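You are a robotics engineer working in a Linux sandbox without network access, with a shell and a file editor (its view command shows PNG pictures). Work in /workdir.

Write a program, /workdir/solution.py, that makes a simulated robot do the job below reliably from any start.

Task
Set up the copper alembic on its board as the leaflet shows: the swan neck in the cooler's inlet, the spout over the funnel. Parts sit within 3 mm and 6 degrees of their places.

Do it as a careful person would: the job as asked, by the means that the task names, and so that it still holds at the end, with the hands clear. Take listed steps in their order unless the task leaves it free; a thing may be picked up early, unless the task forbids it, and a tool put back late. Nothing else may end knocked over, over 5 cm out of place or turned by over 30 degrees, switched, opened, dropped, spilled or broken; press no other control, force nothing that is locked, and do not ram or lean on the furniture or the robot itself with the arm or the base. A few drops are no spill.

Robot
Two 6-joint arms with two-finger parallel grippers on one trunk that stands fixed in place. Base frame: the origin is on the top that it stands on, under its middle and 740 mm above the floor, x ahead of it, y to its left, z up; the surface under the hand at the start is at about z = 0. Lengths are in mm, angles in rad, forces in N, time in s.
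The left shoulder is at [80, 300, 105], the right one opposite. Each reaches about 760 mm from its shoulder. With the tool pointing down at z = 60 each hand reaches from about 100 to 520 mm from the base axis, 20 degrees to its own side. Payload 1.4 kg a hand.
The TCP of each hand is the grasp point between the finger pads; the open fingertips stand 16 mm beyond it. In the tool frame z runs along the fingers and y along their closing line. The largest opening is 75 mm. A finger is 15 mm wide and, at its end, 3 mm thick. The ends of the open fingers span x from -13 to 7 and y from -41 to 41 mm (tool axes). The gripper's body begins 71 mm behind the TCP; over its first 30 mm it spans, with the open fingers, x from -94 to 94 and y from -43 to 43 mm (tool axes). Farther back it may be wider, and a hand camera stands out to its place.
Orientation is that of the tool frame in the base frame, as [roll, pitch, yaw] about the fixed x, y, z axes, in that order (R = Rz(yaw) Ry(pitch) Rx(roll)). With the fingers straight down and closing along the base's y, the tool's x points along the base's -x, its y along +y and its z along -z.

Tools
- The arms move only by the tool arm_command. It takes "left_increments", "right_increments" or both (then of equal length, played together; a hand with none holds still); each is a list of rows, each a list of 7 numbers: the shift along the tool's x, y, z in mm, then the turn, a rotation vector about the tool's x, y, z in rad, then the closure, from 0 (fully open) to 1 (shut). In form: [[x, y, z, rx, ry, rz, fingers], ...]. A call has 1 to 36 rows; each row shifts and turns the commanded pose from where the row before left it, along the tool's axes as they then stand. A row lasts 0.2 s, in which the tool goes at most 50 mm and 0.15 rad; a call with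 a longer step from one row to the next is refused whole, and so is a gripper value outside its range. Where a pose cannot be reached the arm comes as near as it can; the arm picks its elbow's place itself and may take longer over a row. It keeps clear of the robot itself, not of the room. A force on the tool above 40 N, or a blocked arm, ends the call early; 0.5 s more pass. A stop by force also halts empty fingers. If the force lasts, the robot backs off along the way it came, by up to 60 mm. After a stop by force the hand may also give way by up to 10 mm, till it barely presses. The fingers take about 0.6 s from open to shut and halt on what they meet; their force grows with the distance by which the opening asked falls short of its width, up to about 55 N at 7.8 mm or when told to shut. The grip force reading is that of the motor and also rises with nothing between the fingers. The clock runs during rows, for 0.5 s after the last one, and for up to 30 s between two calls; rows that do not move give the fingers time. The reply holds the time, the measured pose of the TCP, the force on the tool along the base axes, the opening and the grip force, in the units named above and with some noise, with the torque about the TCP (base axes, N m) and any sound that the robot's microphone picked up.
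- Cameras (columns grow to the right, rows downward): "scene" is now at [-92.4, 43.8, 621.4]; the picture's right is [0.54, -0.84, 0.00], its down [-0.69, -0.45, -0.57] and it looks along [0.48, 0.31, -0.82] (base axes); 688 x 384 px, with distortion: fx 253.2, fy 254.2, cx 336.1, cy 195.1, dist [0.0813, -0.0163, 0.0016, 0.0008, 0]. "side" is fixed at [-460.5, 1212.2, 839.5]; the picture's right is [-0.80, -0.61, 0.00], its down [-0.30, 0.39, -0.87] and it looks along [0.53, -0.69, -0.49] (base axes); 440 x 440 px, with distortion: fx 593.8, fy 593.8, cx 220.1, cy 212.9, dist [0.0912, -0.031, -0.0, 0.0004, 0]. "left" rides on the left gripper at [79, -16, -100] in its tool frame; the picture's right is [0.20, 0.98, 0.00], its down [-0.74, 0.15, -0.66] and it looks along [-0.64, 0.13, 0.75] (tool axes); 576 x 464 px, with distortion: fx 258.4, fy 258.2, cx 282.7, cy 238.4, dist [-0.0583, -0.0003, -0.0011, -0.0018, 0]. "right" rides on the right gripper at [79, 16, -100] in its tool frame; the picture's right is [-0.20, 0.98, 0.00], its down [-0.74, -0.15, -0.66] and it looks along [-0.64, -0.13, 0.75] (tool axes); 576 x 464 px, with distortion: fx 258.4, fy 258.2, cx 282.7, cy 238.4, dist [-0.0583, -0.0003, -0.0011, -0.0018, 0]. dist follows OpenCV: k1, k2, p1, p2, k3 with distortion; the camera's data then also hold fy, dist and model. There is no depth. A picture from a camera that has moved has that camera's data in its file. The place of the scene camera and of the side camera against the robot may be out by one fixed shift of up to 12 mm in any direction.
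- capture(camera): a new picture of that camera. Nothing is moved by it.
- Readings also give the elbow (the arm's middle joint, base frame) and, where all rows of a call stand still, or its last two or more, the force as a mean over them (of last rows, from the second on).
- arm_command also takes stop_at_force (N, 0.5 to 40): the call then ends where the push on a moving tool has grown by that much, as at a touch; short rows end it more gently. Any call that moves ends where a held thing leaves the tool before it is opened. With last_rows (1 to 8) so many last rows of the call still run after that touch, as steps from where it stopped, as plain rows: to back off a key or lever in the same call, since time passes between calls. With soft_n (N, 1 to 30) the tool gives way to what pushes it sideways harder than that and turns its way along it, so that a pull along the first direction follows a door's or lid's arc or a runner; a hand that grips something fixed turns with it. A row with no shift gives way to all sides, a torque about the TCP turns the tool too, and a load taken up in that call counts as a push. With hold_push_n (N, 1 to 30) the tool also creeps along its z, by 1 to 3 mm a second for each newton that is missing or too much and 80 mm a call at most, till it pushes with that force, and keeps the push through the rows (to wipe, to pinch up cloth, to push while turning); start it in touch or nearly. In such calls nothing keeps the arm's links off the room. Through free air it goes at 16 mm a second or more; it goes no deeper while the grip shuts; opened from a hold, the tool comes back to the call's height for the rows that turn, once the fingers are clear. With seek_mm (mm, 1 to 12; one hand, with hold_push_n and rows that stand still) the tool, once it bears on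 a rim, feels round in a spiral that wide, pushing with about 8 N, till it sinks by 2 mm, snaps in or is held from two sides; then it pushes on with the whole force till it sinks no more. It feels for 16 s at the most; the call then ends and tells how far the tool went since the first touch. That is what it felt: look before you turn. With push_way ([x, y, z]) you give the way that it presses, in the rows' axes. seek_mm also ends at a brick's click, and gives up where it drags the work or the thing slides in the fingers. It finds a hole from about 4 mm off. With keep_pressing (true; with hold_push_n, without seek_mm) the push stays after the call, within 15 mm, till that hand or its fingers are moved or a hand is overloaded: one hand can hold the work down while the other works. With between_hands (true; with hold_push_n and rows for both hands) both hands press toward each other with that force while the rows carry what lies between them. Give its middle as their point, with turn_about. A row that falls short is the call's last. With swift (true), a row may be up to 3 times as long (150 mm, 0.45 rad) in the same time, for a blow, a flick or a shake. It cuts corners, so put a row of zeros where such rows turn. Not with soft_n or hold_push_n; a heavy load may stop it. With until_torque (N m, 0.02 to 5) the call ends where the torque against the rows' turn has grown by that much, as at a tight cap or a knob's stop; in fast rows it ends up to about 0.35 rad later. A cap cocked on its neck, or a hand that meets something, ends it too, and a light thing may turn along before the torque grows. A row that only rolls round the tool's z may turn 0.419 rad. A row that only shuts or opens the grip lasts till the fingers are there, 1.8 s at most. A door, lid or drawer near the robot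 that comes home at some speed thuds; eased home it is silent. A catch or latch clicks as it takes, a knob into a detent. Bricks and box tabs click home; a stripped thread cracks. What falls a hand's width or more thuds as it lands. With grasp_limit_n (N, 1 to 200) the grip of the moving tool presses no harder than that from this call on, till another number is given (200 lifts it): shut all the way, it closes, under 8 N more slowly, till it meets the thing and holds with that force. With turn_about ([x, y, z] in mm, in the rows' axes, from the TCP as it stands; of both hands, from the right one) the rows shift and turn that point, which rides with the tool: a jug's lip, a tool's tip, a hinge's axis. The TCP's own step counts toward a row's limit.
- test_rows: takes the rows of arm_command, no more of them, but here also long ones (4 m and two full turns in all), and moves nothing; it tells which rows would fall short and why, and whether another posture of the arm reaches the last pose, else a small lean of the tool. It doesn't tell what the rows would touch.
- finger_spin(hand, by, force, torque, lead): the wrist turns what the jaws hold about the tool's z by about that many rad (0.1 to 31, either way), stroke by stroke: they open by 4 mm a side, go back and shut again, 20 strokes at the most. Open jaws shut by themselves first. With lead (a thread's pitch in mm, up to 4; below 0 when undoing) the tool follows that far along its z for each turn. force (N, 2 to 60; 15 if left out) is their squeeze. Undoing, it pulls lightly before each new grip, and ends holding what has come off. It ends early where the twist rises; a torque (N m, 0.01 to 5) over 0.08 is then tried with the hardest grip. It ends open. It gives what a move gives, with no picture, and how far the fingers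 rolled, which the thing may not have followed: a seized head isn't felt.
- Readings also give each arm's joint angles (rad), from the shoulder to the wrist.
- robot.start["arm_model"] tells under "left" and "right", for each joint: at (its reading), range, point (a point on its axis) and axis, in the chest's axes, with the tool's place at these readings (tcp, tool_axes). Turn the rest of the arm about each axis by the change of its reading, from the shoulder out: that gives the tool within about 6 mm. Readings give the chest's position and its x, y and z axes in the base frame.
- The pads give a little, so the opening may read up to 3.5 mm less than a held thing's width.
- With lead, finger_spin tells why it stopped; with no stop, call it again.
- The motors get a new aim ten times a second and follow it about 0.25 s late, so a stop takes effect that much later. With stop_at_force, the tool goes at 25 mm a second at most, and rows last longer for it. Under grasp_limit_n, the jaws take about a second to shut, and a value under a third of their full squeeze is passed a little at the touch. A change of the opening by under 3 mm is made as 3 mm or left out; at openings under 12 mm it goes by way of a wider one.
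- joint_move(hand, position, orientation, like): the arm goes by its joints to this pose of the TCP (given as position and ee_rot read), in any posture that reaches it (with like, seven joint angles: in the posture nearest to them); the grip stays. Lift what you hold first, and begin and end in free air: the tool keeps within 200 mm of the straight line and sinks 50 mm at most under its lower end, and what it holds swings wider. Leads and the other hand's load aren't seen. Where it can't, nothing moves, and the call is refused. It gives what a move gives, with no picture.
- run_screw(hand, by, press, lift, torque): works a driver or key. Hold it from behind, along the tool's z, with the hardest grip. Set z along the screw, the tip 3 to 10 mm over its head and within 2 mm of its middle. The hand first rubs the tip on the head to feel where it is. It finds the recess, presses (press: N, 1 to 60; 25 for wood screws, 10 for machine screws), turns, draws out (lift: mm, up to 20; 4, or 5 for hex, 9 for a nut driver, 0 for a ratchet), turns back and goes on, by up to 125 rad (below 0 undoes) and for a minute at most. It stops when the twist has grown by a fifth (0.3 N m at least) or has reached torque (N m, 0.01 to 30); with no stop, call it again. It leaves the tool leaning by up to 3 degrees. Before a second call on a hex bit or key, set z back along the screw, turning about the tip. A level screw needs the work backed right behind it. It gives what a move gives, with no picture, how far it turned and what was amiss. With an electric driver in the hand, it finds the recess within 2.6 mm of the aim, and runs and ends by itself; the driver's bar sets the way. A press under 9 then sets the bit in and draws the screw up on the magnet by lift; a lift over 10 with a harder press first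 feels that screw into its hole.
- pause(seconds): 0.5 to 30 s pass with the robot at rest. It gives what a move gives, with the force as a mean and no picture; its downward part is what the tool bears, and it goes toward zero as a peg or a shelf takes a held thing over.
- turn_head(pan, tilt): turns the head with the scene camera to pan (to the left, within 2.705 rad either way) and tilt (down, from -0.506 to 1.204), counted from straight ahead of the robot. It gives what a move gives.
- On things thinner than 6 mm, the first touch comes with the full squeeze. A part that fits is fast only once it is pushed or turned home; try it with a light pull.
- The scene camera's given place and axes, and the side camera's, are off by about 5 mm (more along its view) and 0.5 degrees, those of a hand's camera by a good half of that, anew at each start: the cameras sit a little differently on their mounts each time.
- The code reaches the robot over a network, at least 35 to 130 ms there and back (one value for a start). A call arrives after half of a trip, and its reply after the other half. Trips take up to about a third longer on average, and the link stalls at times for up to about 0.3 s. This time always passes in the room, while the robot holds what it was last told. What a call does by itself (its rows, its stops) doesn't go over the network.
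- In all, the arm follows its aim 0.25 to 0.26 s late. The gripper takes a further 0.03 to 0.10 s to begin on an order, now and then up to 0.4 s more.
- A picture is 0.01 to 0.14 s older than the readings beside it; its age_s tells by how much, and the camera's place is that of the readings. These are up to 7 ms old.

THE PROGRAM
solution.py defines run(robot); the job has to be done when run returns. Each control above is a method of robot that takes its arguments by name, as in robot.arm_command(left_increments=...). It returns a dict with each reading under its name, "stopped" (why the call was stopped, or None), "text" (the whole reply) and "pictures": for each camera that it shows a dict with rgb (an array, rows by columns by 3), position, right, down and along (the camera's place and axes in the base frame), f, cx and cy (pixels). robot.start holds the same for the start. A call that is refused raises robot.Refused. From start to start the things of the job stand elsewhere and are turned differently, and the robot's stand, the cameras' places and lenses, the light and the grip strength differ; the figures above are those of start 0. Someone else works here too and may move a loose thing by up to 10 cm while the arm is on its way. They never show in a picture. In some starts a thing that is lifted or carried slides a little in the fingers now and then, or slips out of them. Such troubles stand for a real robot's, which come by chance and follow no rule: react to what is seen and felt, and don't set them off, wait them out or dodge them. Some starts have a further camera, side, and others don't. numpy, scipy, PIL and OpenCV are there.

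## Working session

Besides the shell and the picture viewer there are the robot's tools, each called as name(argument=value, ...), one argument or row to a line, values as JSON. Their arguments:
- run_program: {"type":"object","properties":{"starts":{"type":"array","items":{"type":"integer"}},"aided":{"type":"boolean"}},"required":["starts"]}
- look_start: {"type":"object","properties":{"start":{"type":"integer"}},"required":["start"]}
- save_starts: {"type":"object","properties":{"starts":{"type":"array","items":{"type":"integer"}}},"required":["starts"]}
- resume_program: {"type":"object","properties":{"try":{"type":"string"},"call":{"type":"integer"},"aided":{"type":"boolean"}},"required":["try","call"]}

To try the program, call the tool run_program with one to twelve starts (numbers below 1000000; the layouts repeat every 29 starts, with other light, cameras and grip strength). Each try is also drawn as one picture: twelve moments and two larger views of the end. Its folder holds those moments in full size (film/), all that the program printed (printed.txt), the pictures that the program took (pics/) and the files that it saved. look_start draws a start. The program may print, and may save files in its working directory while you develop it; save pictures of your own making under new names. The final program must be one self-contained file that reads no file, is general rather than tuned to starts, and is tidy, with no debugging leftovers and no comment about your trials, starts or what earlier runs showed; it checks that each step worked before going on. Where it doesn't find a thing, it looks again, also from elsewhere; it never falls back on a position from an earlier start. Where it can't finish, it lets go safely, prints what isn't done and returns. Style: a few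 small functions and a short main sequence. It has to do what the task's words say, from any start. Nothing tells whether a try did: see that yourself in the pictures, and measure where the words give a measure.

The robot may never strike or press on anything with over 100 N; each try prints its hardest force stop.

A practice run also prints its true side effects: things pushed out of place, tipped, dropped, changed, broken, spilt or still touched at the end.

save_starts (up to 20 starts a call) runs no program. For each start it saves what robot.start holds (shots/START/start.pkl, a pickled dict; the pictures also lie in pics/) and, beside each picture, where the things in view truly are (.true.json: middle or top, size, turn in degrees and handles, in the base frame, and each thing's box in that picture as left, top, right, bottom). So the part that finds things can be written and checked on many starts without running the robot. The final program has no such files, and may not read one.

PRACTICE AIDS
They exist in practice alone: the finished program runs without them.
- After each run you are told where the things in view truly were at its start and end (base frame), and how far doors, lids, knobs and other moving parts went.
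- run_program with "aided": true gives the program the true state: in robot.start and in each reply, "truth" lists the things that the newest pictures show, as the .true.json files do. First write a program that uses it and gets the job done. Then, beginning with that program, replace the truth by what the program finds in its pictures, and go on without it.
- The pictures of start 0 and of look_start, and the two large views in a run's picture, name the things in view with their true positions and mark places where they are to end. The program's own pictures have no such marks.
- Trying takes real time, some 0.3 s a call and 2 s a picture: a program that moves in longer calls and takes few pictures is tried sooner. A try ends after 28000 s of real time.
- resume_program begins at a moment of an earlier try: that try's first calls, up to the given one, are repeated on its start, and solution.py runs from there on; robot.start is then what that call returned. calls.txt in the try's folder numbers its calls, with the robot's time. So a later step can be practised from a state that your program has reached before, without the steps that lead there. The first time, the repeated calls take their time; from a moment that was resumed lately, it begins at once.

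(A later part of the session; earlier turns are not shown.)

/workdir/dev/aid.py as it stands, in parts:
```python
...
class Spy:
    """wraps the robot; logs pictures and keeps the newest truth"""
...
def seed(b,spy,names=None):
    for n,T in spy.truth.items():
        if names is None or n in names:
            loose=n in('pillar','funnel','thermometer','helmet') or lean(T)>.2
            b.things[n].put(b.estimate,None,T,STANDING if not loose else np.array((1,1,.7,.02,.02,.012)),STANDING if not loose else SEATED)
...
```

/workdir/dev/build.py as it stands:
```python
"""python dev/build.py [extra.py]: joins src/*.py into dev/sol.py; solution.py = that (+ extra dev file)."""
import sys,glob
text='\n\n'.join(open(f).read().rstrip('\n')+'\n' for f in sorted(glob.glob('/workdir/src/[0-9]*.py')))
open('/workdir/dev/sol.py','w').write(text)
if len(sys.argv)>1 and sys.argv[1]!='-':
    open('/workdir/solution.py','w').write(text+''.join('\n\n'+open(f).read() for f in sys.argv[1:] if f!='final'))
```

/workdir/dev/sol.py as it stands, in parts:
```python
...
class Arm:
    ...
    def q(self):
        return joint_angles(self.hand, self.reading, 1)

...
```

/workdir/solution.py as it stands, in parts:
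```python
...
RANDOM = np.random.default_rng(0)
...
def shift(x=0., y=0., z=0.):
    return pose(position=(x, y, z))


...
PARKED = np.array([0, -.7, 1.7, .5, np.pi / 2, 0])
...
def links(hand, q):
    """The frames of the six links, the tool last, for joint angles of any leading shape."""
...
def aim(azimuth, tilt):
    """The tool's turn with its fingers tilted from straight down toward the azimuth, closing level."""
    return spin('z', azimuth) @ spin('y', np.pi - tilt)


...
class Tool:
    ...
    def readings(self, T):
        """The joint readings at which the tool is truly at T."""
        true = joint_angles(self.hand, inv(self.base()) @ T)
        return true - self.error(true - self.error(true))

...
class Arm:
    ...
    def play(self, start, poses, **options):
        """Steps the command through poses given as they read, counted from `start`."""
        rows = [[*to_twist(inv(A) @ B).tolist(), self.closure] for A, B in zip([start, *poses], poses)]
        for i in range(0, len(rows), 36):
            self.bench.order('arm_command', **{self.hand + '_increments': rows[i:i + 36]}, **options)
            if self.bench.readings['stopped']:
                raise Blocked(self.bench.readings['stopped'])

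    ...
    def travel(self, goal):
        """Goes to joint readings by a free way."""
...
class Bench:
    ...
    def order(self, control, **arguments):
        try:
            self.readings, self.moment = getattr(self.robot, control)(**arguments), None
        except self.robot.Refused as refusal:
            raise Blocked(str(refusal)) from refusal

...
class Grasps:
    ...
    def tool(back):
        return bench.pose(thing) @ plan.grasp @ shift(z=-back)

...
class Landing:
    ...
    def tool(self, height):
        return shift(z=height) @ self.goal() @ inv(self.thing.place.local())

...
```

run_program(
  starts=[19,0,5],
  aided=true,
)

```text
start 19: the program ran to its end; ended at 1113 s after 886 calls; force stops 0; side effects: none; picture: runs/015_start19/film.png
truly, at the start (base frame, mm): still board middle [373.0, -78.0, 12.0], turned 93.0 degrees; spirit burner middle [121.0, 117.0, 26.0], turned 128.0 degrees; burner tripod middle [354.0, 133.0, 40.0], turned -89.0 degrees; copper pot middle [270.0, 255.0, 46.0], turned -174.0 degrees; herb sieve middle [252.0, 109.0, 21.0], turned -12.0 degrees; herb column middle [498.0, 220.0, 31.0], turned -59.0 degrees; cooler pillar middle [412.0, -409.0, 84.0], turned -94.0 degrees; receiver bottle middle [299.0, -526.0, 30.0], turned 26.0 degrees; small funnel middle [315.0, -326.0, 42.0], turned -124.0 degrees; coil cooler middle [185.0, -90.0, 50.0], turned 141.0 degrees; swan neck helmet middle [440.0, -365.0, 52.0], turned -69.0 degrees; still thermometer middle [281.0, -376.0, 58.0], turned -124.0 degrees; helmet rest middle [415.0, -354.0, 20.0], turned -94.0 degrees; glass rest middle [298.0, -351.0, 20.0], turned -124.0 degrees; stepped side middle [430.0, 415.0, 92.0], turned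 180.0 degrees; stepped side middle [495.0, 415.0, 92.0], turned 180.0 degrees
truly, at the end (base frame, mm): still board middle [373.0, -78.0, 12.0], turned 93.0 degrees; spirit burner middle [357.0, -148.0, 41.0], turned 62.0 degrees; burner tripod middle [357.0, -150.0, 51.0], turned -147.0 degrees; copper pot middle [359.0, -150.0, 129.0], turned 143.0 degrees; herb column middle [359.0, -150.0, 197.0], turned -97.0 degrees; cooler pillar middle [348.0, -4.0, 67.0], turned -27.0 degrees; receiver bottle middle [404.0, 0.0, 45.0], turned 83.0 degrees; small funnel middle [404.0, -1.0, 77.0], turned -117.0 degrees; coil cooler middle [363.0, -2.0, 163.0], turned 95.0 degrees; swan neck helmet middle [355.0, -89.0, 240.0], turned 94.0 degrees; still thermometer middle [360.0, -149.0, 298.0], turned -55.0 degrees; stepped side middle [430.0, 415.0, 92.0], turned 180.0 degrees; glass rest middle [298.0, -351.0, 20.0], turned -124.0 degrees
4 2
      side 1.79 height 22.75 2
      side 1.03 height 24.46 2
      side 1.09 height 23.47 2
      side 1.49 height 19.55 2
      side 0.39 height 22.03 2
      side 0.70 height 0.48 2
      before release (np.float64(0.29878836481152227), np.float64(-1.1091698678175277))
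funnel right merit 0.90 est [  0.19   0.91  -1.22   0.23  -1.12 150.14] true in board [ 75.27 -34.99  55.  ] calls 542 58s
      side 3.66 height 47.54 2
      side 1.66 height 14.33 2
      side 0.95 height 15.42 2
      side 1.67 height 14.70 2
      side 1.20 height 14.37 2
      side 0.37 height 14.62 2
      side 0.78 height 1.15 2
      before release (np.float64(0.3599651890253798), np.float64(-0.14610679937128168))
cooler right merit 0.99 est [ 0.96  0.7   0.02 -0.31 -0.54  1.97] true in board [ 75.87  21.8  113.  ] calls 621 64s
      side 5.42 height 31.67 1
      side 0.24 height 3.28 1
      side 0.30 height 1.37 1
      before release (np.float64(0.220554352773225), np.float64(-0.9365781208631603))
helmet spot
      side 2.96 height 32.01 1
      side 1.04 height 3.02 1
      side 0.52 height 2.98 1
      side 1.00 height 0.99 1
      before release (np.float64(0.8803195307375117), np.float64(0.05233989500968761))
helmet spot
      side 5.21 height 47.12 2
      side 6.65 height 15.05 2
      side 2.78 height 19.51 2
      side 1.09 height 17.06 2
      side 10.04 height 13.62 2
      side 3.97 height 16.44 2
      side 7.20 height 17.25 2
      side 8.03 height 13.30 2
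      side 2.98 height 17.27 2
      side 1.36 height 18.21 2
      side 2.53 height 4.00 2
      side 2.17 height 2.44 2
      before release (np.float64(1.183913772836642), np.float64(1.1748907918203315))
helmet left merit 0.86 est [-0.98 -1.76  3.31 -0.46  0.53  0.91] true in board [-70.01  16.46 214.  ] calls 824 170s
      side 4.82 height 68.85 2
      side 0.52 height 35.80 2
      side 0.96 height 1.26 2
      before release (np.float64(0.7982024050145532), np.float64(0.1339114868583806))
thermometer right merit 0.86 est [   0.34   -0.39    0.17    0.51    0.31 -149.92] true in board [-70.22  16.7  248.  ] calls 882 40s
[(' board', [0.0, 23.0], 0), ('burner', [15.0, 67.0], 0), ('tripod', [11.0, 91.0], 0), ('er pot', [83.0, 175.0], 0), ('column', [166.0, 228.0], 0), ('pillar', [9.0, 125.0], 0), ('bottle', [15.0, 75.0], 0), ('funnel', [55.0, 99.0], 0), ('cooler', [113.0, 213.0], 0), ('helmet', [201.0, 280.0], 0), ('ometer', [248.0, 348.0], 0), ('d side', [0.0, 184.0], 0), ('s rest', [0.0, 40.0], 0)]

start 0: the program ran to its end; ended at 951 s after 679 calls; force stops 0; side effects: none; picture: runs/015_start0/film.png
truly, at the start (base frame, mm): still board middle [298.0, 186.0, 12.0], turned 143.0 degrees; spirit burner middle [119.0, 429.0, 26.0], turned -21.0 degrees; burner tripod middle [276.0, 440.0, 40.0], turned 126.0 degrees; copper pot middle [155.0, 590.0, 46.0], turned 11.0 degrees; herb sieve middle [342.0, 607.0, 21.0], turned 42.0 degrees; herb column middle [494.0, 528.0, 31.0], turned -95.0 degrees; cooler pillar middle [446.0, -122.0, 84.0], turned -88.0 degrees; receiver bottle middle [297.0, -243.0, 30.0], turned 92.0 degrees; small funnel middle [150.0, -36.0, 42.0], turned -69.0 degrees; coil cooler middle [305.0, -73.0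, 50.0], turned 23.0 degrees; swan neck helmet middle [470.0, -76.0, 52.0], turned -63.0 degrees; still thermometer middle [171.0, -92.0, 58.0], turned -69.0 degrees; leaflet middle [605.0, 228.0, 133.0], turned -88.0 degrees; helmet rest middle [444.0, -67.0, 20.0], turned -88.0 degrees; glass rest middle [160.0, -64.0, 20.0], turned -69.0 degrees; stepped side middle [430.0, 715.0, 92.0], turned 180.0 degrees
truly, at the end (base frame, mm): still board middle [298.0, 186.0, 12.0], turned 143.0 degrees; spirit burner middle [341.0, 128.0, 41.0], turned -58.0 degrees; burner tripod middle [340.0, 127.0, 51.0], turned 23.0 degrees; copper pot middle [341.0, 128.0, 129.0], turned -87.0 degrees; herb sieve middle [342.0, 127.0, 180.0], turned 3.0 degrees; herb column middle [341.0, 127.0, 197.0], turned -157.0 degrees; cooler pillar middle [226.0, 215.0, 67.0], turned -37.0 degrees; receiver bottle middle [261.0, 261.0, 45.0], turned 82.0 degrees; small funnel middle [261.0, 262.0, 77.0], turned 42.0 degrees; coil cooler middle [236.0, 227.0, 163.0], turned 142.0 degrees; swan neck helmet middle [294.0, 163.0, 240.0], turned 143.0 degrees; still thermometer middle [342.0, 126.0, 298.0], turned -25.0 degrees
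 side 0.13 height 1.28 1
      before release (np.float64(0.951995503834877), np.float64(-0.0057913950113004375))
pillar right merit 0.96 est [  0.06  -1.07   0.29  -0.26   0.71 179.91] true in board [74.95 20.17  9.  ] calls 319 36s
      side 2.23 height 41.12 1
      side 0.72 height 10.38 1
      side 1.80 height 1.62 1
      before release (np.float64(0.7030155927984117), np.float64(1.1907837591663153))
bottle left merit 0.59 est [ -2.26   1.3    0.72  -0.12   0.59 -64.53] true in board [ 74.69 -37.63  15.  ] calls 373 42s
      side 3.62 height 50.68 2
      side 0.53 height 23.34 2
      side 0.21 height 0.95 2
      before release (np.float64(0.585924763276188), np.float64(-0.995334757468207))
funnel left merit 0.86 est [  0.67  -0.41  -0.88  -0.19  -0.21 -99.97] true in board [ 75.29 -38.43  55.  ] calls 424 40s
      side 5.06 height 37.12 1
      side 1.50 height 14.16 1
      side 0.48 height 14.83 1
      side 1.45 height 24.34 1
      side 0.56 height 13.36 1
      side 1.70 height 0.87 1
      before release (np.float64(1.8519988772441005), np.float64(-0.6804386109556617))
cooler right merit 0.90 est [ 0.11 -2.03 -0.77 -0.36 -0.38 -3.27] true in board [ 74.47  20.37 113.  ] calls 483 46s
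      side 1.72 height 33.43 1
      side 0.34 height 4.22 1
      side 0.38 height 0.73 1
      before release (np.float64(0.7252175905252494), np.float64(-0.19503669631900067))
helmet spot
      side 4.49 height 46.26 2
      side 0.82 height 16.90 2
      side 0.35 height 17.44 2
      side 1.79 height 2.54 2
      side 1.97 height 1.94 2
      before release (np.float64(1.518100038282633), np.float64(1.7112798887952323))
helmet left merit 0.89 est [-1.38 -0.32  2.23  0.1  -0.09  0.43] true in board [-70.65  20.78 214.  ] calls 589 93s
      side 3.49 height 67.13 2
      side 1.62 height 34.72 2
      side 1.05 height 37.46 2
      side 0.72 height 34.89 2
      side 0.26 height 1.72 2
      before release (np.float64(0.7589717362095899), np.float64(0.18849915507320247))
thermometer left merit 0.88 est [  -0.58   -0.11    0.35    0.24   -0.19 -169.68] true in board [-71.25  21.44 248.  ] calls 675 65s
[(' board', [0.0, 23.0], 0), ('burner', [15.0, 67.0], 0), ('tripod', [11.0, 91.0], 0), ('er pot', [83.0, 175.0], 0), (' sieve', [159.0, 201.0], 0), ('column', [166.0, 228.0], 0), ('pillar', [9.0, 125.0], 0), ('bottle', [15.0, 75.0], 0), ('funnel', [55.0, 99.0], 0), ('cooler', [113.0, 213.0], 0), ('helmet', [201.0, 280.0], 0), ('ometer', [248.0, 348.0], 0)]

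start 5: the program ran to its end; ended at 898 s after 663 calls; force stops 0; side effects: none; picture: runs/015_start5/film.png
truly, at the start (base frame, mm): still board middle [329.0, 95.0, 12.0], turned -90.0 degrees; spirit burner middle [155.0, 112.0, 26.0], turned -58.0 degrees; burner tripod middle [252.0, 312.0, 40.0], turned -82.0 degrees; copper pot middle [127.0, 495.0, 46.0], turned 14.0 degrees; herb sieve middle [338.0, 440.0, 21.0], turned 139.0 degrees; herb column middle [453.0, 435.0, 31.0], turned 91.0 degrees; cooler pillar middle [387.0, -216.0, 84.0], turned -110.0 degrees; receiver bottle middle [370.0, -297.0, 30.0], turned 157.0 degrees; small funnel middle [140.0, -95.0, 42.0], turned -85.0 degrees; coil cooler middle [147.0, 2.0, 50.0], turned -177.0 degrees; swan neck helmet middle [227.0, -317.0, 30.0], turned -114.0 degrees; still thermometer middle [146.0, -155.0, 58.0], turned -85.0 degrees; helmet rest middle [406.0, -165.0, 20.0], turned -110.0 degrees; leaflet middle [614.0, 90.0, 133.0], turned -91.0 degrees; stepped side middle [430.0, 615.0, 92.0], turned 180.0 degrees; stepped side middle [495.0, 615.0, 92.0], turned 180.0 degrees
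truly, at the end (base frame, mm): still board middle [329.0, 95.0, 12.0], turned -90.0 degrees; spirit burner middle [349.0, 164.0, 41.0], turned -40.0 degrees; burner tripod middle [349.0, 166.0, 51.0], turned -90.0 degrees; copper pot middle [350.0, 165.0, 129.0], turned -101.0 degrees; herb sieve middle [350.0, 166.0, 180.0], turned 90.0 degrees; herb column middle [350.0, 165.0, 197.0], turned 60.0 degrees; cooler pillar middle [348.0, 20.0, 67.0], turned -70.0 degrees; receiver bottle middle [291.0, 21.0, 45.0], turned 119.0 degrees; small funnel middle [292.0, 21.0, 77.0], turned -30.0 degrees; coil cooler middle [332.0, 20.0, 163.0], turned -89.0 degrees; swan neck helmet middle [351.0, 104.0, 240.0], turned -90.0 degrees; still thermometer middle [351.0, 164.0, 298.0], turned -17.0 degrees
3    1.33  -0.19  -0.08 148.81] true in board [-70.  21. 166.] calls 291 41s
      side 2.62 height 46.97 1
      side 0.65 height 17.83 1
      side 0.71 height 0.88 1
      before release (np.float64(0.5641398178270413), np.float64(-0.12387310383086003))
pillar right merit 0.99 est [-0.77  0.81 -0.14  0.39  0.21 19.97] true in board [75. 19.  9.] calls 333 28s
      side 3.70 height 40.79 1
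      side 1.60 height 11.19 1
      side 0.68 height 11.33 1
      side 1.50 height 0.99 1
      before release (np.float64(1.064534155072092), np.float64(0.17309076821483416))
bottle right merit 0.71 est [   0.62    2.03   -1.06   -0.1    -1.28 -145.91] true in board [ 74. -38.  15.] calls 385 38s
      side 3.22 height 51.05 2
      side 1.38 height 24.49 2
      side 1.10 height 21.33 2
      side 0.43 height 22.64 2
      side 0.74 height 6.65 2
      side 0.47 height 1.45 2
      before release (np.float64(0.9980981368709954), np.float64(-0.20012183699464003))
funnel left merit 0.90 est [-0.85 -0.43 -1.02 -0.57  0.75 60.31] true in board [ 74. -37.  55.] calls 451 51s
      side 6.41 height 47.79 2
      side 2.11 height 15.10 2
      side 0.93 height 14.42 2
      side 1.48 height 14.53 2
      side 0.37 height 14.07 2
      side 0.30 height 0.75 2
      before release (np.float64(0.7314506675961431), np.float64(0.03874791097895525))
cooler left merit 0.95 est [ 0.24  0.36 -0.14  0.76  0.14  0.08] true in board [ 74.72  18.8  113.  ] calls 532 67s
      side 1.17 height 50.63 2
      side 1.05 height 17.69 2
      side 1.84 height 17.60 2
      side 0.22 height 16.61 2
      side 0.71 height 2.11 2
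      before release (np.float64(1.0418109771229436), np.float64(2.008506350412347))
helmet left merit 0.90 est [ 0.71  0.59  1.44 -0.1  -0.02 -0.26] true in board [-69.  22. 214.] calls 597 60s
      side 2.95 height 66.19 2
      side 1.62 height 34.26 2
      side 0.27 height 34.95 2
      side 0.51 height 1.21 2
      before release (np.float64(0.5919448754756375), np.float64(0.08284600292012101))
thermometer left merit 0.88 est [ 0.14  0.25  0.38 -0.03  0.14 69.98] true in board [-69.  22. 248.] calls 659 51s
[(' board', [0.0, 23.0], 0), ('burner', [15.0, 67.0], 0), ('tripod', [11.0, 91.0], 0), ('er pot', [83.0, 175.0], 0), (' sieve', [159.0, 201.0], 0), ('column', [166.0, 228.0], 0), ('pillar', [9.0, 125.0], 0), ('bottle', [15.0, 75.0], 0), ('funnel', [55.0, 99.0], 0), ('cooler', [113.0, 213.0], 0), ('helmet', [201.0, 280.0], 0), ('ometer', [248.0, 348.0], 0)]
```

```bash
cd /workdir
for s in 19 0 5; do echo == $s; grep -v "side \|before" runs/015_start$s/printed.txt | cut -c1-170 | head -24; done; grep -c " 1$" runs/015_start*/printed.txt; python - <<'E'
import cv2
ims=[cv2.imread(f'/workdir/runs/015_start{s}/film.png')[600:] for s in (19,0)]
import numpy as np
cv2.imwrite('/tmp/a.png',np.vstack(ims))
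E
```

```text
== 19
burner right merit 0.66 est [  0.91  -1.15  -0.77  -0.92  -0.35 -29.98] true in board [-69.07  19.64  15.  ] calls 83 41s
tripod right merit 0.89 est [ -0.44  -0.65   0.12   0.03  -0.07 119.88] true in board [-71.12  18.75  11.  ] calls 149 43s
pot right merit 0.92 est [-0.55 -0.03 -1.42  1.03 -0.14 48.71] true in board [-71.17  17.75  83.  ] calls 198 35s
TROUBLE sieve Missing sieve
sieve right merit 0.74 est [   0.09   -0.61    1.42   -0.11   -0.22 -160.11] true in board [-71.17  17.75 159.  ] calls 251 47s
column left merit 0.90 est [  0.32   1.01   1.19   0.04  -0.23 170.65] true in board [-71.12  18.75 166.  ] calls 337 67s
pillar right merit 0.99 est [   0.54   -0.28    0.5     0.08   -0.01 -119.02] true in board [75.21 21.09  9.  ] calls 396 42s
bottle right merit 0.73 est [ 0.5   1.99  0.69  0.54 -0.31 -9.97] true in board [ 76.27 -35.04  15.  ] calls 455 46s
funnel right merit 0.90 est [  0.19   0.91  -1.22   0.23  -1.12 150.14] true in board [ 75.27 -34.99  55.  ] calls 542 58s
cooler right merit 0.99 est [ 0.96  0.7   0.02 -0.31 -0.54  1.97] true in board [ 75.87  21.8  113.  ] calls 621 64s
helmet spot
helmet spot
helmet left merit 0.86 est [-0.98 -1.76  3.31 -0.46  0.53  0.91] true in board [-70.01  16.46 214.  ] calls 824 170s
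thermometer right merit 0.86 est [   0.34   -0.39    0.17    0.51    0.31 -149.92] true in board [-70.22  16.7  248.  ] calls 882 40s
[(' board', [0.0, 23.0], 0), ('burner', [15.0, 67.0], 0), ('tripod', [11.0, 91.0], 0), ('er pot', [83.0, 175.0], 0), ('column', [166.0, 228.0], 0), ('pillar', [9.0, 125.0
== 0
burner left merit 0.69 est [  0.19  -0.35  -0.48   0.54   0.14 160.06] true in board [-69.25  20.44  15.  ] calls 70 36s
tripod left merit 0.84 est [   0.36    0.26    0.16    0.1     0.05 -120.1 ] true in board [-69.25  20.44  11.  ] calls 112 33s
pot left merit 0.99 est [  0.44   0.03  -1.31  -0.09  -0.54 131.37] true in board [-69.25  20.44  83.  ] calls 153 35s
sieve left merit 0.73 est [  -0.89   -0.27    1.72   -0.4     0.04 -139.61] true in board [-70.65  20.64 159.  ] calls 215 50s
column left merit 0.96 est [-0.21  0.17  1.09  0.34  0.18 59.82] true in board [-69.85  21.24 166.  ] calls 266 50s
pillar right merit 0.96 est [  0.06  -1.07   0.29  -0.26   0.71 179.91] true in board [74.95 20.17  9.  ] calls 319 36s
bottle left merit 0.59 est [ -2.26   1.3    0.72  -0.12   0.59 -64.53] true in board [ 74.69 -37.63  15.  ] calls 373 42s
funnel left merit 0.86 est [  0.67  -0.41  -0.88  -0.19  -0.21 -99.97] true in board [ 75.29 -38.43  55.  ] calls 424 40s
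cooler right merit 0.90 est [ 0.11 -2.03 -0.77 -0.36 -0.38 -3.27] true in board [ 74.47  20.37 113.  ] calls 483 46s
helmet spot
helmet left merit 0.89 est [-1.38 -0.32  2.23  0.1  -0.09  0.43] true in board [-70.65  20.78 214.  ] calls 589 93s
thermometer left merit 0.88 est [  -0.58   -0.11    0.35    0.24   -0.19 -169.68] true in board [-71.25  21.44 248.  ] calls 675 65s
[(' board', [0.0, 23.0], 0), ('burner', [15.0, 67.0], 0), ('tripod', [11.0, 91.0], 0), ('er pot', [83.0, 175.0], 0), (' sieve', [159.0, 201.0], 0), ('column', [166.0, 228
== 5
burner left merit 0.69 est [ 0.88  0.99 -0.79  0.87 -0.71 50.17] true in board [-69.  20.  15.] calls 71 35s
TROUBLE tripod Missing tripod
tripod right merit 0.81 est [-0.77  0.59  0.23 -0.08  0.03 -0.09] true in board [-71.  21.  11.] calls 153 58s
pot left merit 0.98 est [ 0.69 -0.07 -1.01 -0.22 -0.05 -9.1 ] true in board [-70.  21.  83.] calls 198 35s
sieve left merit 0.74 est [ -0.22   0.22   1.4   -0.23   0.05 180.  ] true in board [-71.  21. 159.] calls 244 42s
column left merit 0.98 est [ -0.07   0.3    1.33  -0.19  -0.08 148.81] true in board [-70.  21. 166.] calls 291 41s
pillar right merit 0.99 est [-0.77  0.81 -0.14  0.39  0.21 19.97] true in board [75. 19.  9.] calls 333 28s
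bottle right merit 0.71 est [   0.62    2.03   -1.06   -0.1    -1.28 -145.91] true in board [ 74. -38.  15.] calls 385 38s
funnel left merit 0.90 est [-0.85 -0.43 -1.02 -0.57  0.75 60.31] true in board [ 74. -37.  55.] calls 451 51s
cooler left merit 0.95 est [ 0.24  0.36 -0.14  0.76  0.14  0.08] true in board [ 74.72  18.8  113.  ] calls 532 67s
helmet left merit 0.90 est [ 0.71  0.59  1.44 -0.1  -0.02 -0.26] true in board [-69.  22. 214.] calls 597 60s
thermometer left merit 0.88 est [ 0.14  0.25  0.38 -0.03  0.14 69.98] true in board [-69.  22. 248.] calls 659 51s
[(' board', [0.0, 23.0], 0), ('burner', [15.0, 67.0], 0), ('tripod', [11.0, 91.0], 0), ('er pot', [83.0, 175.0], 0), (' sieve', [159.0, 201.0], 0), ('column', [166.0, 228
runs/015_start0/printed.txt:16
runs/015_start19/printed.txt:7
runs/015_start5/printed.txt:7
```

View /tmp/a.png

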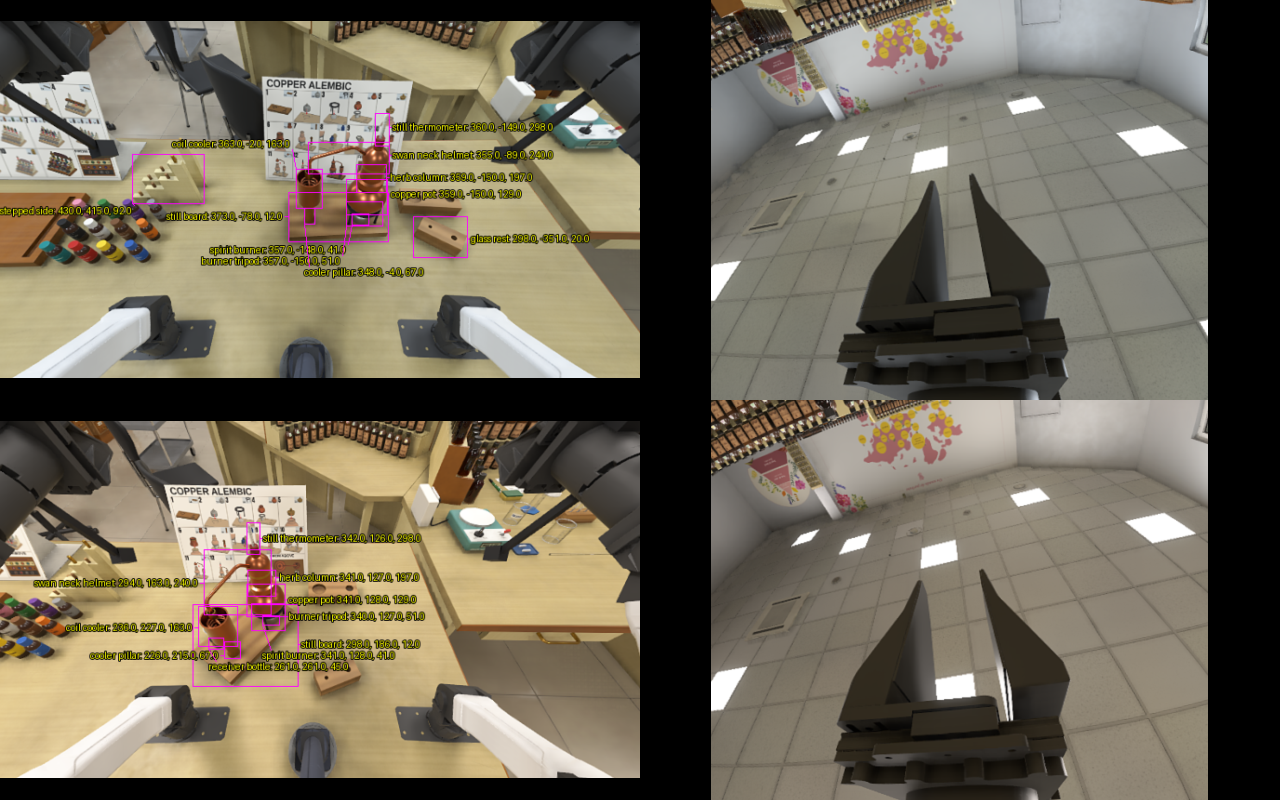

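```bash
cd /workdir; ls -la --time-style=full-iso runs/015_start*/{solution.py,printed.txt} | awk '{print $7,$9}'; cat > dev/ident.py <<'E'
def run(robot):
    spy=Spy(robot);b=Bench(spy);seed(b,spy);rec=[]
    for a,T in ((b.arms[0],shift(330,150,250)@aim(-.5,.7)),(b.arms[1],shift(400,-100,200)@aim(.2,.5))):
        a.travel(a.tool.readings(T));b.order('pause',seconds=3)
        c=a.q;c0=c.copy();L=[]
        for k in range(130):
            amp=(.006,.015,.03)[k//15%3];new=c0+RANDOM.uniform(-1,1,6)*amp*np.array([.5,.5,.5,1,1,1]) if k%5<4 else c
            a.play(links(a.hand,c)[5],[links(a.hand,new)[5]]);c=new;L.append((b.readings['clock'],c-c0,a.q-c0))
            if k%15==14:
                for s in (.5,1,2,4): b.order('pause',seconds=s);L.append((b.readings['clock'],c-c0,a.q-c0))
        rec.append(L);a.travel(PARKED)
    pickle.dump(rec,open('ident.pkl','wb'))
E
python dev/build.py dev/aid.py dev/ident.py
```

```text
17:31:33.841741811 runs/015_start0/printed.txt
17:21:46.719500419 runs/015_start0/solution.py
17:33:47.353735815 runs/015_start19/printed.txt
17:21:46.359219456 runs/015_start19/solution.py
17:31:13.749742713 runs/015_start5/printed.txt
17:21:46.523279922 runs/015_start5/solution.py
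```

run_program(
  starts=[19],
  aided=true,
)

```text
start 19: the program ran to its end; ended at 377 s after 331 calls; force stops 0; side effects: none; picture: runs/016_start19/film.png
truly, at the start (base frame, mm): still board middle [373.0, -78.0, 12.0], turned 93.0 degrees; spirit burner middle [121.0, 117.0, 26.0], turned 128.0 degrees; burner tripod middle [354.0, 133.0, 40.0], turned -89.0 degrees; copper pot middle [270.0, 255.0, 46.0], turned -174.0 degrees; herb sieve middle [252.0, 109.0, 21.0], turned -12.0 degrees; herb column middle [498.0, 220.0, 31.0], turned -59.0 degrees; cooler pillar middle [412.0, -409.0, 84.0], turned -94.0 degrees; receiver bottle middle [299.0, -526.0, 30.0], turned 26.0 degrees; small funnel middle [315.0, -326.0, 42.0], turned -124.0 degrees; coil cooler middle [185.0, -90.0, 50.0], turned 141.0 degrees; swan neck helmet middle [440.0, -365.0, 52.0], turned -69.0 degrees; still thermometer middle [281.0, -376.0, 58.0], turned -124.0 degrees; helmet rest middle [415.0, -354.0, 20.0], turned -94.0 degrees; glass rest middle [298.0, -351.0, 20.0], turned -124.0 degrees; stepped side middle [430.0, 415.0, 92.0], turned 180.0 degrees; stepped side middle [495.0, 415.0, 92.0], turned 180.0 degrees
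truly, at the end (base frame, mm): still board middle [373.0, -78.0, 12.0], turned 93.0 degrees; spirit burner middle [121.0, 117.0, 26.0], turned 128.0 degrees; burner tripod middle [354.0, 133.0, 40.0], turned -89.0 degrees; copper pot middle [270.0, 255.0, 46.0], turned -174.0 degrees; herb sieve middle [252.0, 109.0, 21.0], turned -12.0 degrees; herb column middle [498.0, 220.0, 31.0], turned -59.0 degrees; cooler pillar middle [412.0, -409.0, 84.0], turned -94.0 degrees; receiver bottle middle [299.0, -526.0, 30.0], turned 26.0 degrees; small funnel middle [315.0, -326.0, 42.0], turned -124.0 degrees; coil cooler middle [185.0, -90.0, 50.0], turned 141.0 degrees; swan neck helmet middle [440.0, -365.0, 52.0], turned -69.0 degrees; still thermometer middle [281.0, -376.0, 58.0], turned -124.0 degrees; stepped side middle [430.0, 415.0, 92.0], turned 180.0 degrees; glass rest middle [298.0, -351.0, 20.0], turned -124.0 degrees
```

```bash
cd /workdir; cat > dev/plot.py <<'E'
import numpy as np,cv2
def plot(series,path='/tmp/a.png',w=1600,h=170):
    """series: list of (title,[(x,y,colour)...])"""
    out=[]
    for title,lines in series:
        im=np.full((h,w,3),255,'u1');X=np.concatenate([l[0] for l in lines]);Y=np.concatenate([l[1] for l in lines])
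        f=lambda x,y:np.c_[(np.array(x)-X.min())/np.ptp(X)*(w-20)+10,h-10-(np.array(y)-Y.min())/(np.ptp(Y)+1e-9)*(h-20)].round().astype('i4')
        for x,y,c in lines:
            cv2.polylines(im,[f(x,y)],0,c,1,cv2.LINE_AA)
            for p in f(x,y): cv2.circle(im,tuple(p),2,c,-1)
        cv2.putText(im,f'{title} [{Y.min():.4g},{Y.max():.4g}]',(5,14),0,.5,(0,0,0));out.append(im)
    cv2.imwrite(path,np.vstack(out))
E
python - <<'E'
import sys,pickle,glob; sys.path.insert(0,'dev')
from plot import *
rec=pickle.load(open(sorted(glob.glob('runs/016*/ident.pkl'))[0],'rb'))
L=rec[0][:110];t=np.arange(len(L));c=np.array([l[1] for l in L]);q=np.array([l[2] for l in L])
plot([(f'j{j+1}',[(t,c[:,j],(200,0,0)),(t,q[:,j],(0,0,220))]) for j in range(6)])
E
```

```text
(no output)
```

View /tmp/a.png

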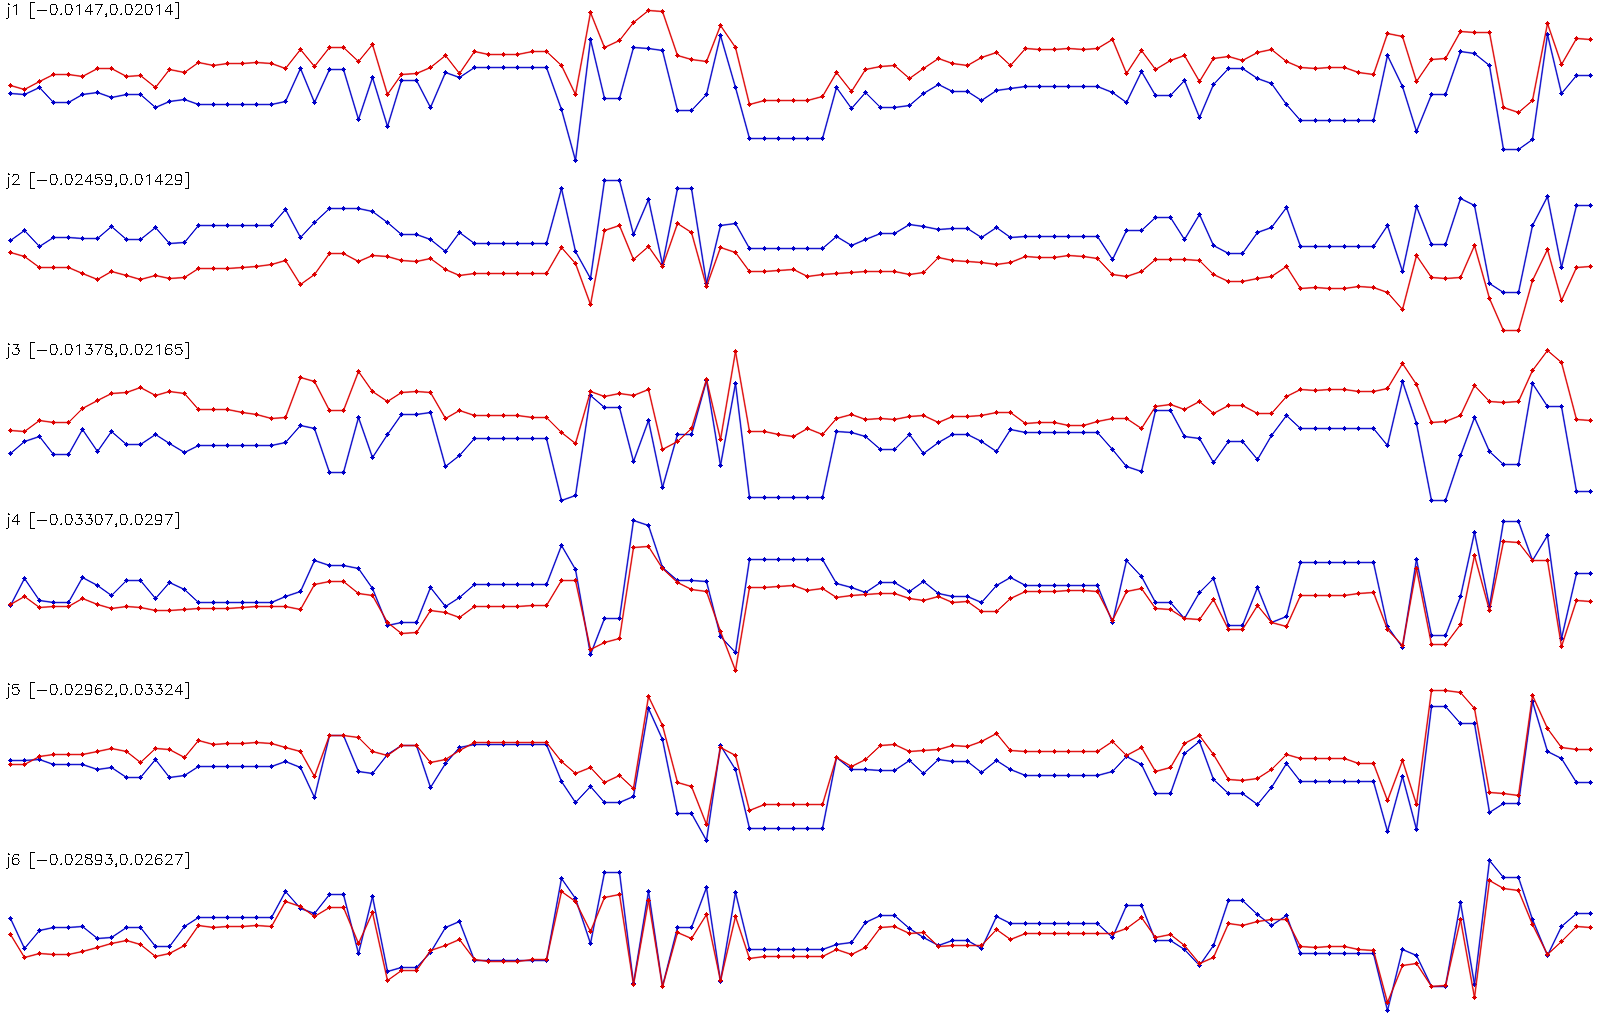

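```bash
cd /workdir; python - <<'E'
import sys,pickle,glob; sys.path.insert(0,'dev')
import numpy as np,cv2
np.set_printoptions(suppress=True,precision=2,linewidth=200)
rec=pickle.load(open(sorted(glob.glob('runs/016*/ident.pkl'))[0],'rb'))
im=np.full((2*330,6*280,3),255,'u1')
for r,L in enumerate(rec):
    c=np.array([l[1] for l in L])*1e3;q=np.array([l[2] for l in L])*1e3
    dc,dq,e=np.diff(c,axis=0),np.diff(q,axis=0),(c-q)[:-1];e=e-e.mean(0)
    for j in range(6):
        out=[]
        for lo,hi in ((0,3),(3,8),(8,100)):
            m=(abs(dc[:,j])>lo)&(abs(dc[:,j])<=hi);A=np.c_[dc[m,j],e[m,j]];w=np.linalg.lstsq(A,dq[m,j],rcond=None)[0]
            out.append(f'{lo}-{hi}: n{m.sum()} w{w} res {np.std(A@w-dq[m,j]):.2f} raw {np.sqrt(np.mean((dc[m,j]-dq[m,j])**2)):.2f}')
        m=abs(dc).sum(1)==0
        print(r,j,*out,'idle %.2f'%dq[m,j].std(),sep=' | ')
        o=np.array([140+280*j,165+330*r]);cv2.line(im,tuple(o-(130,0)),tuple(o+(130,0)),(200,200,200));cv2.line(im,tuple(o-(0,150)),tuple(o+(0,150)),(200,200,200));cv2.line(im,tuple(o+(-130,130)),tuple(o+(130,-130)),(200,200,200))
        for x,y,d in zip(dc[:,j]+e[:,j],dq[:,j],dc[:,j]):
            if abs(x)<16 and d: cv2.circle(im,tuple((o+np.array([x,-y])*8).astype(int)),2,(0,0,200),-1)
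cv2.imwrite('/tmp/a.png',im)
E
```

```text
0 | 0 | 0-3: n44 w[0.45 0.52] res 2.23 raw 2.90 | 3-8: n25 w[0.63 0.62] res 1.86 raw 3.82 | 8-100: n34 w[0.71 0.54] res 2.51 raw 6.05 | idle 0.64
0 | 1 | 0-3: n44 w[0.3  0.56] res 1.51 raw 2.75 | 3-8: n38 w[0.46 0.58] res 1.65 raw 4.28 | 8-100: n21 w[0.64 0.26] res 2.75 raw 7.12 | idle 0.53
0 | 2 | 0-3: n37 w[0.17 0.17] res 1.54 raw 2.24 | 3-8: n36 w[0.3 0.4] res 2.13 raw 4.72 | 8-100: n30 w[0.68 0.63] res 3.28 raw 7.64 | idle 0.69
0 | 3 | 0-3: n20 w[0.27 0.41] res 1.71 raw 3.01 | 3-8: n31 w[0.56 0.8 ] res 2.17 raw 4.98 | 8-100: n52 w[0.78 0.9 ] res 3.22 raw 8.18 | idle 0.66
0 | 4 | 0-3: n21 w[0.36 0.52] res 2.70 raw 4.19 | 3-8: n37 w[0.59 0.65] res 3.37 raw 5.45 | 8-100: n45 w[0.84 1.01] res 3.67 raw 7.04 | idle 1.05
0 | 5 | 0-3: n22 w[0.81 0.39] res 1.71 raw 2.15 | 3-8: n34 w[0.58 0.62] res 1.88 raw 3.98 | 8-100: n47 w[0.87 0.97] res 2.98 raw 6.63 | idle 0.57
1 | 0 | 0-3: n44 w[0.78 0.5 ] res 1.33 raw 1.69 | 3-8: n30 w[0.63 0.49] res 1.35 raw 2.64 | 8-100: n29 w[0.73 0.75] res 1.85 raw 6.03 | idle 0.69
1 | 1 | 0-3: n40 w[0.08 0.25] res 1.72 raw 2.57 | 3-8: n35 w[0.46 0.44] res 2.14 raw 4.40 | 8-100: n28 w[0.6  0.77] res 3.18 raw 9.22 | idle 0.71
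1 | 2 | 0-3: n52 w[0.66 0.52] res 3.66 raw 4.26 | 3-8: n26 w[0.71 0.56] res 3.21 raw 5.04 | 8-100: n25 w[0.81 0.55] res 5.39 raw 6.72 | idle 0.98
1 | 3 | 0-3: n26 w[0.34 0.58] res 3.37 raw 4.30 | 3-8: n29 w[0.56 0.79] res 2.51 raw 5.52 | 8-100: n48 w[0.77 0.76] res 4.84 raw 9.03 | idle 0.96
1 | 4 | 0-3: n19 w[0.29 0.66] res 2.03 raw 3.46 | 3-8: n34 w[0.45 0.38] res 1.89 raw 4.12 | 8-100: n50 w[0.83 1.  ] res 2.66 raw 7.78 | idle 0.61
1 | 5 | 0-3: n29 w[0.44 0.47] res 1.18 raw 2.07 | 3-8: n24 w[0.63 0.75] res 2.15 raw 4.50 | 8-100: n50 w[0.82 0.75] res 2.57 raw 6.12 | idle 0.66
```

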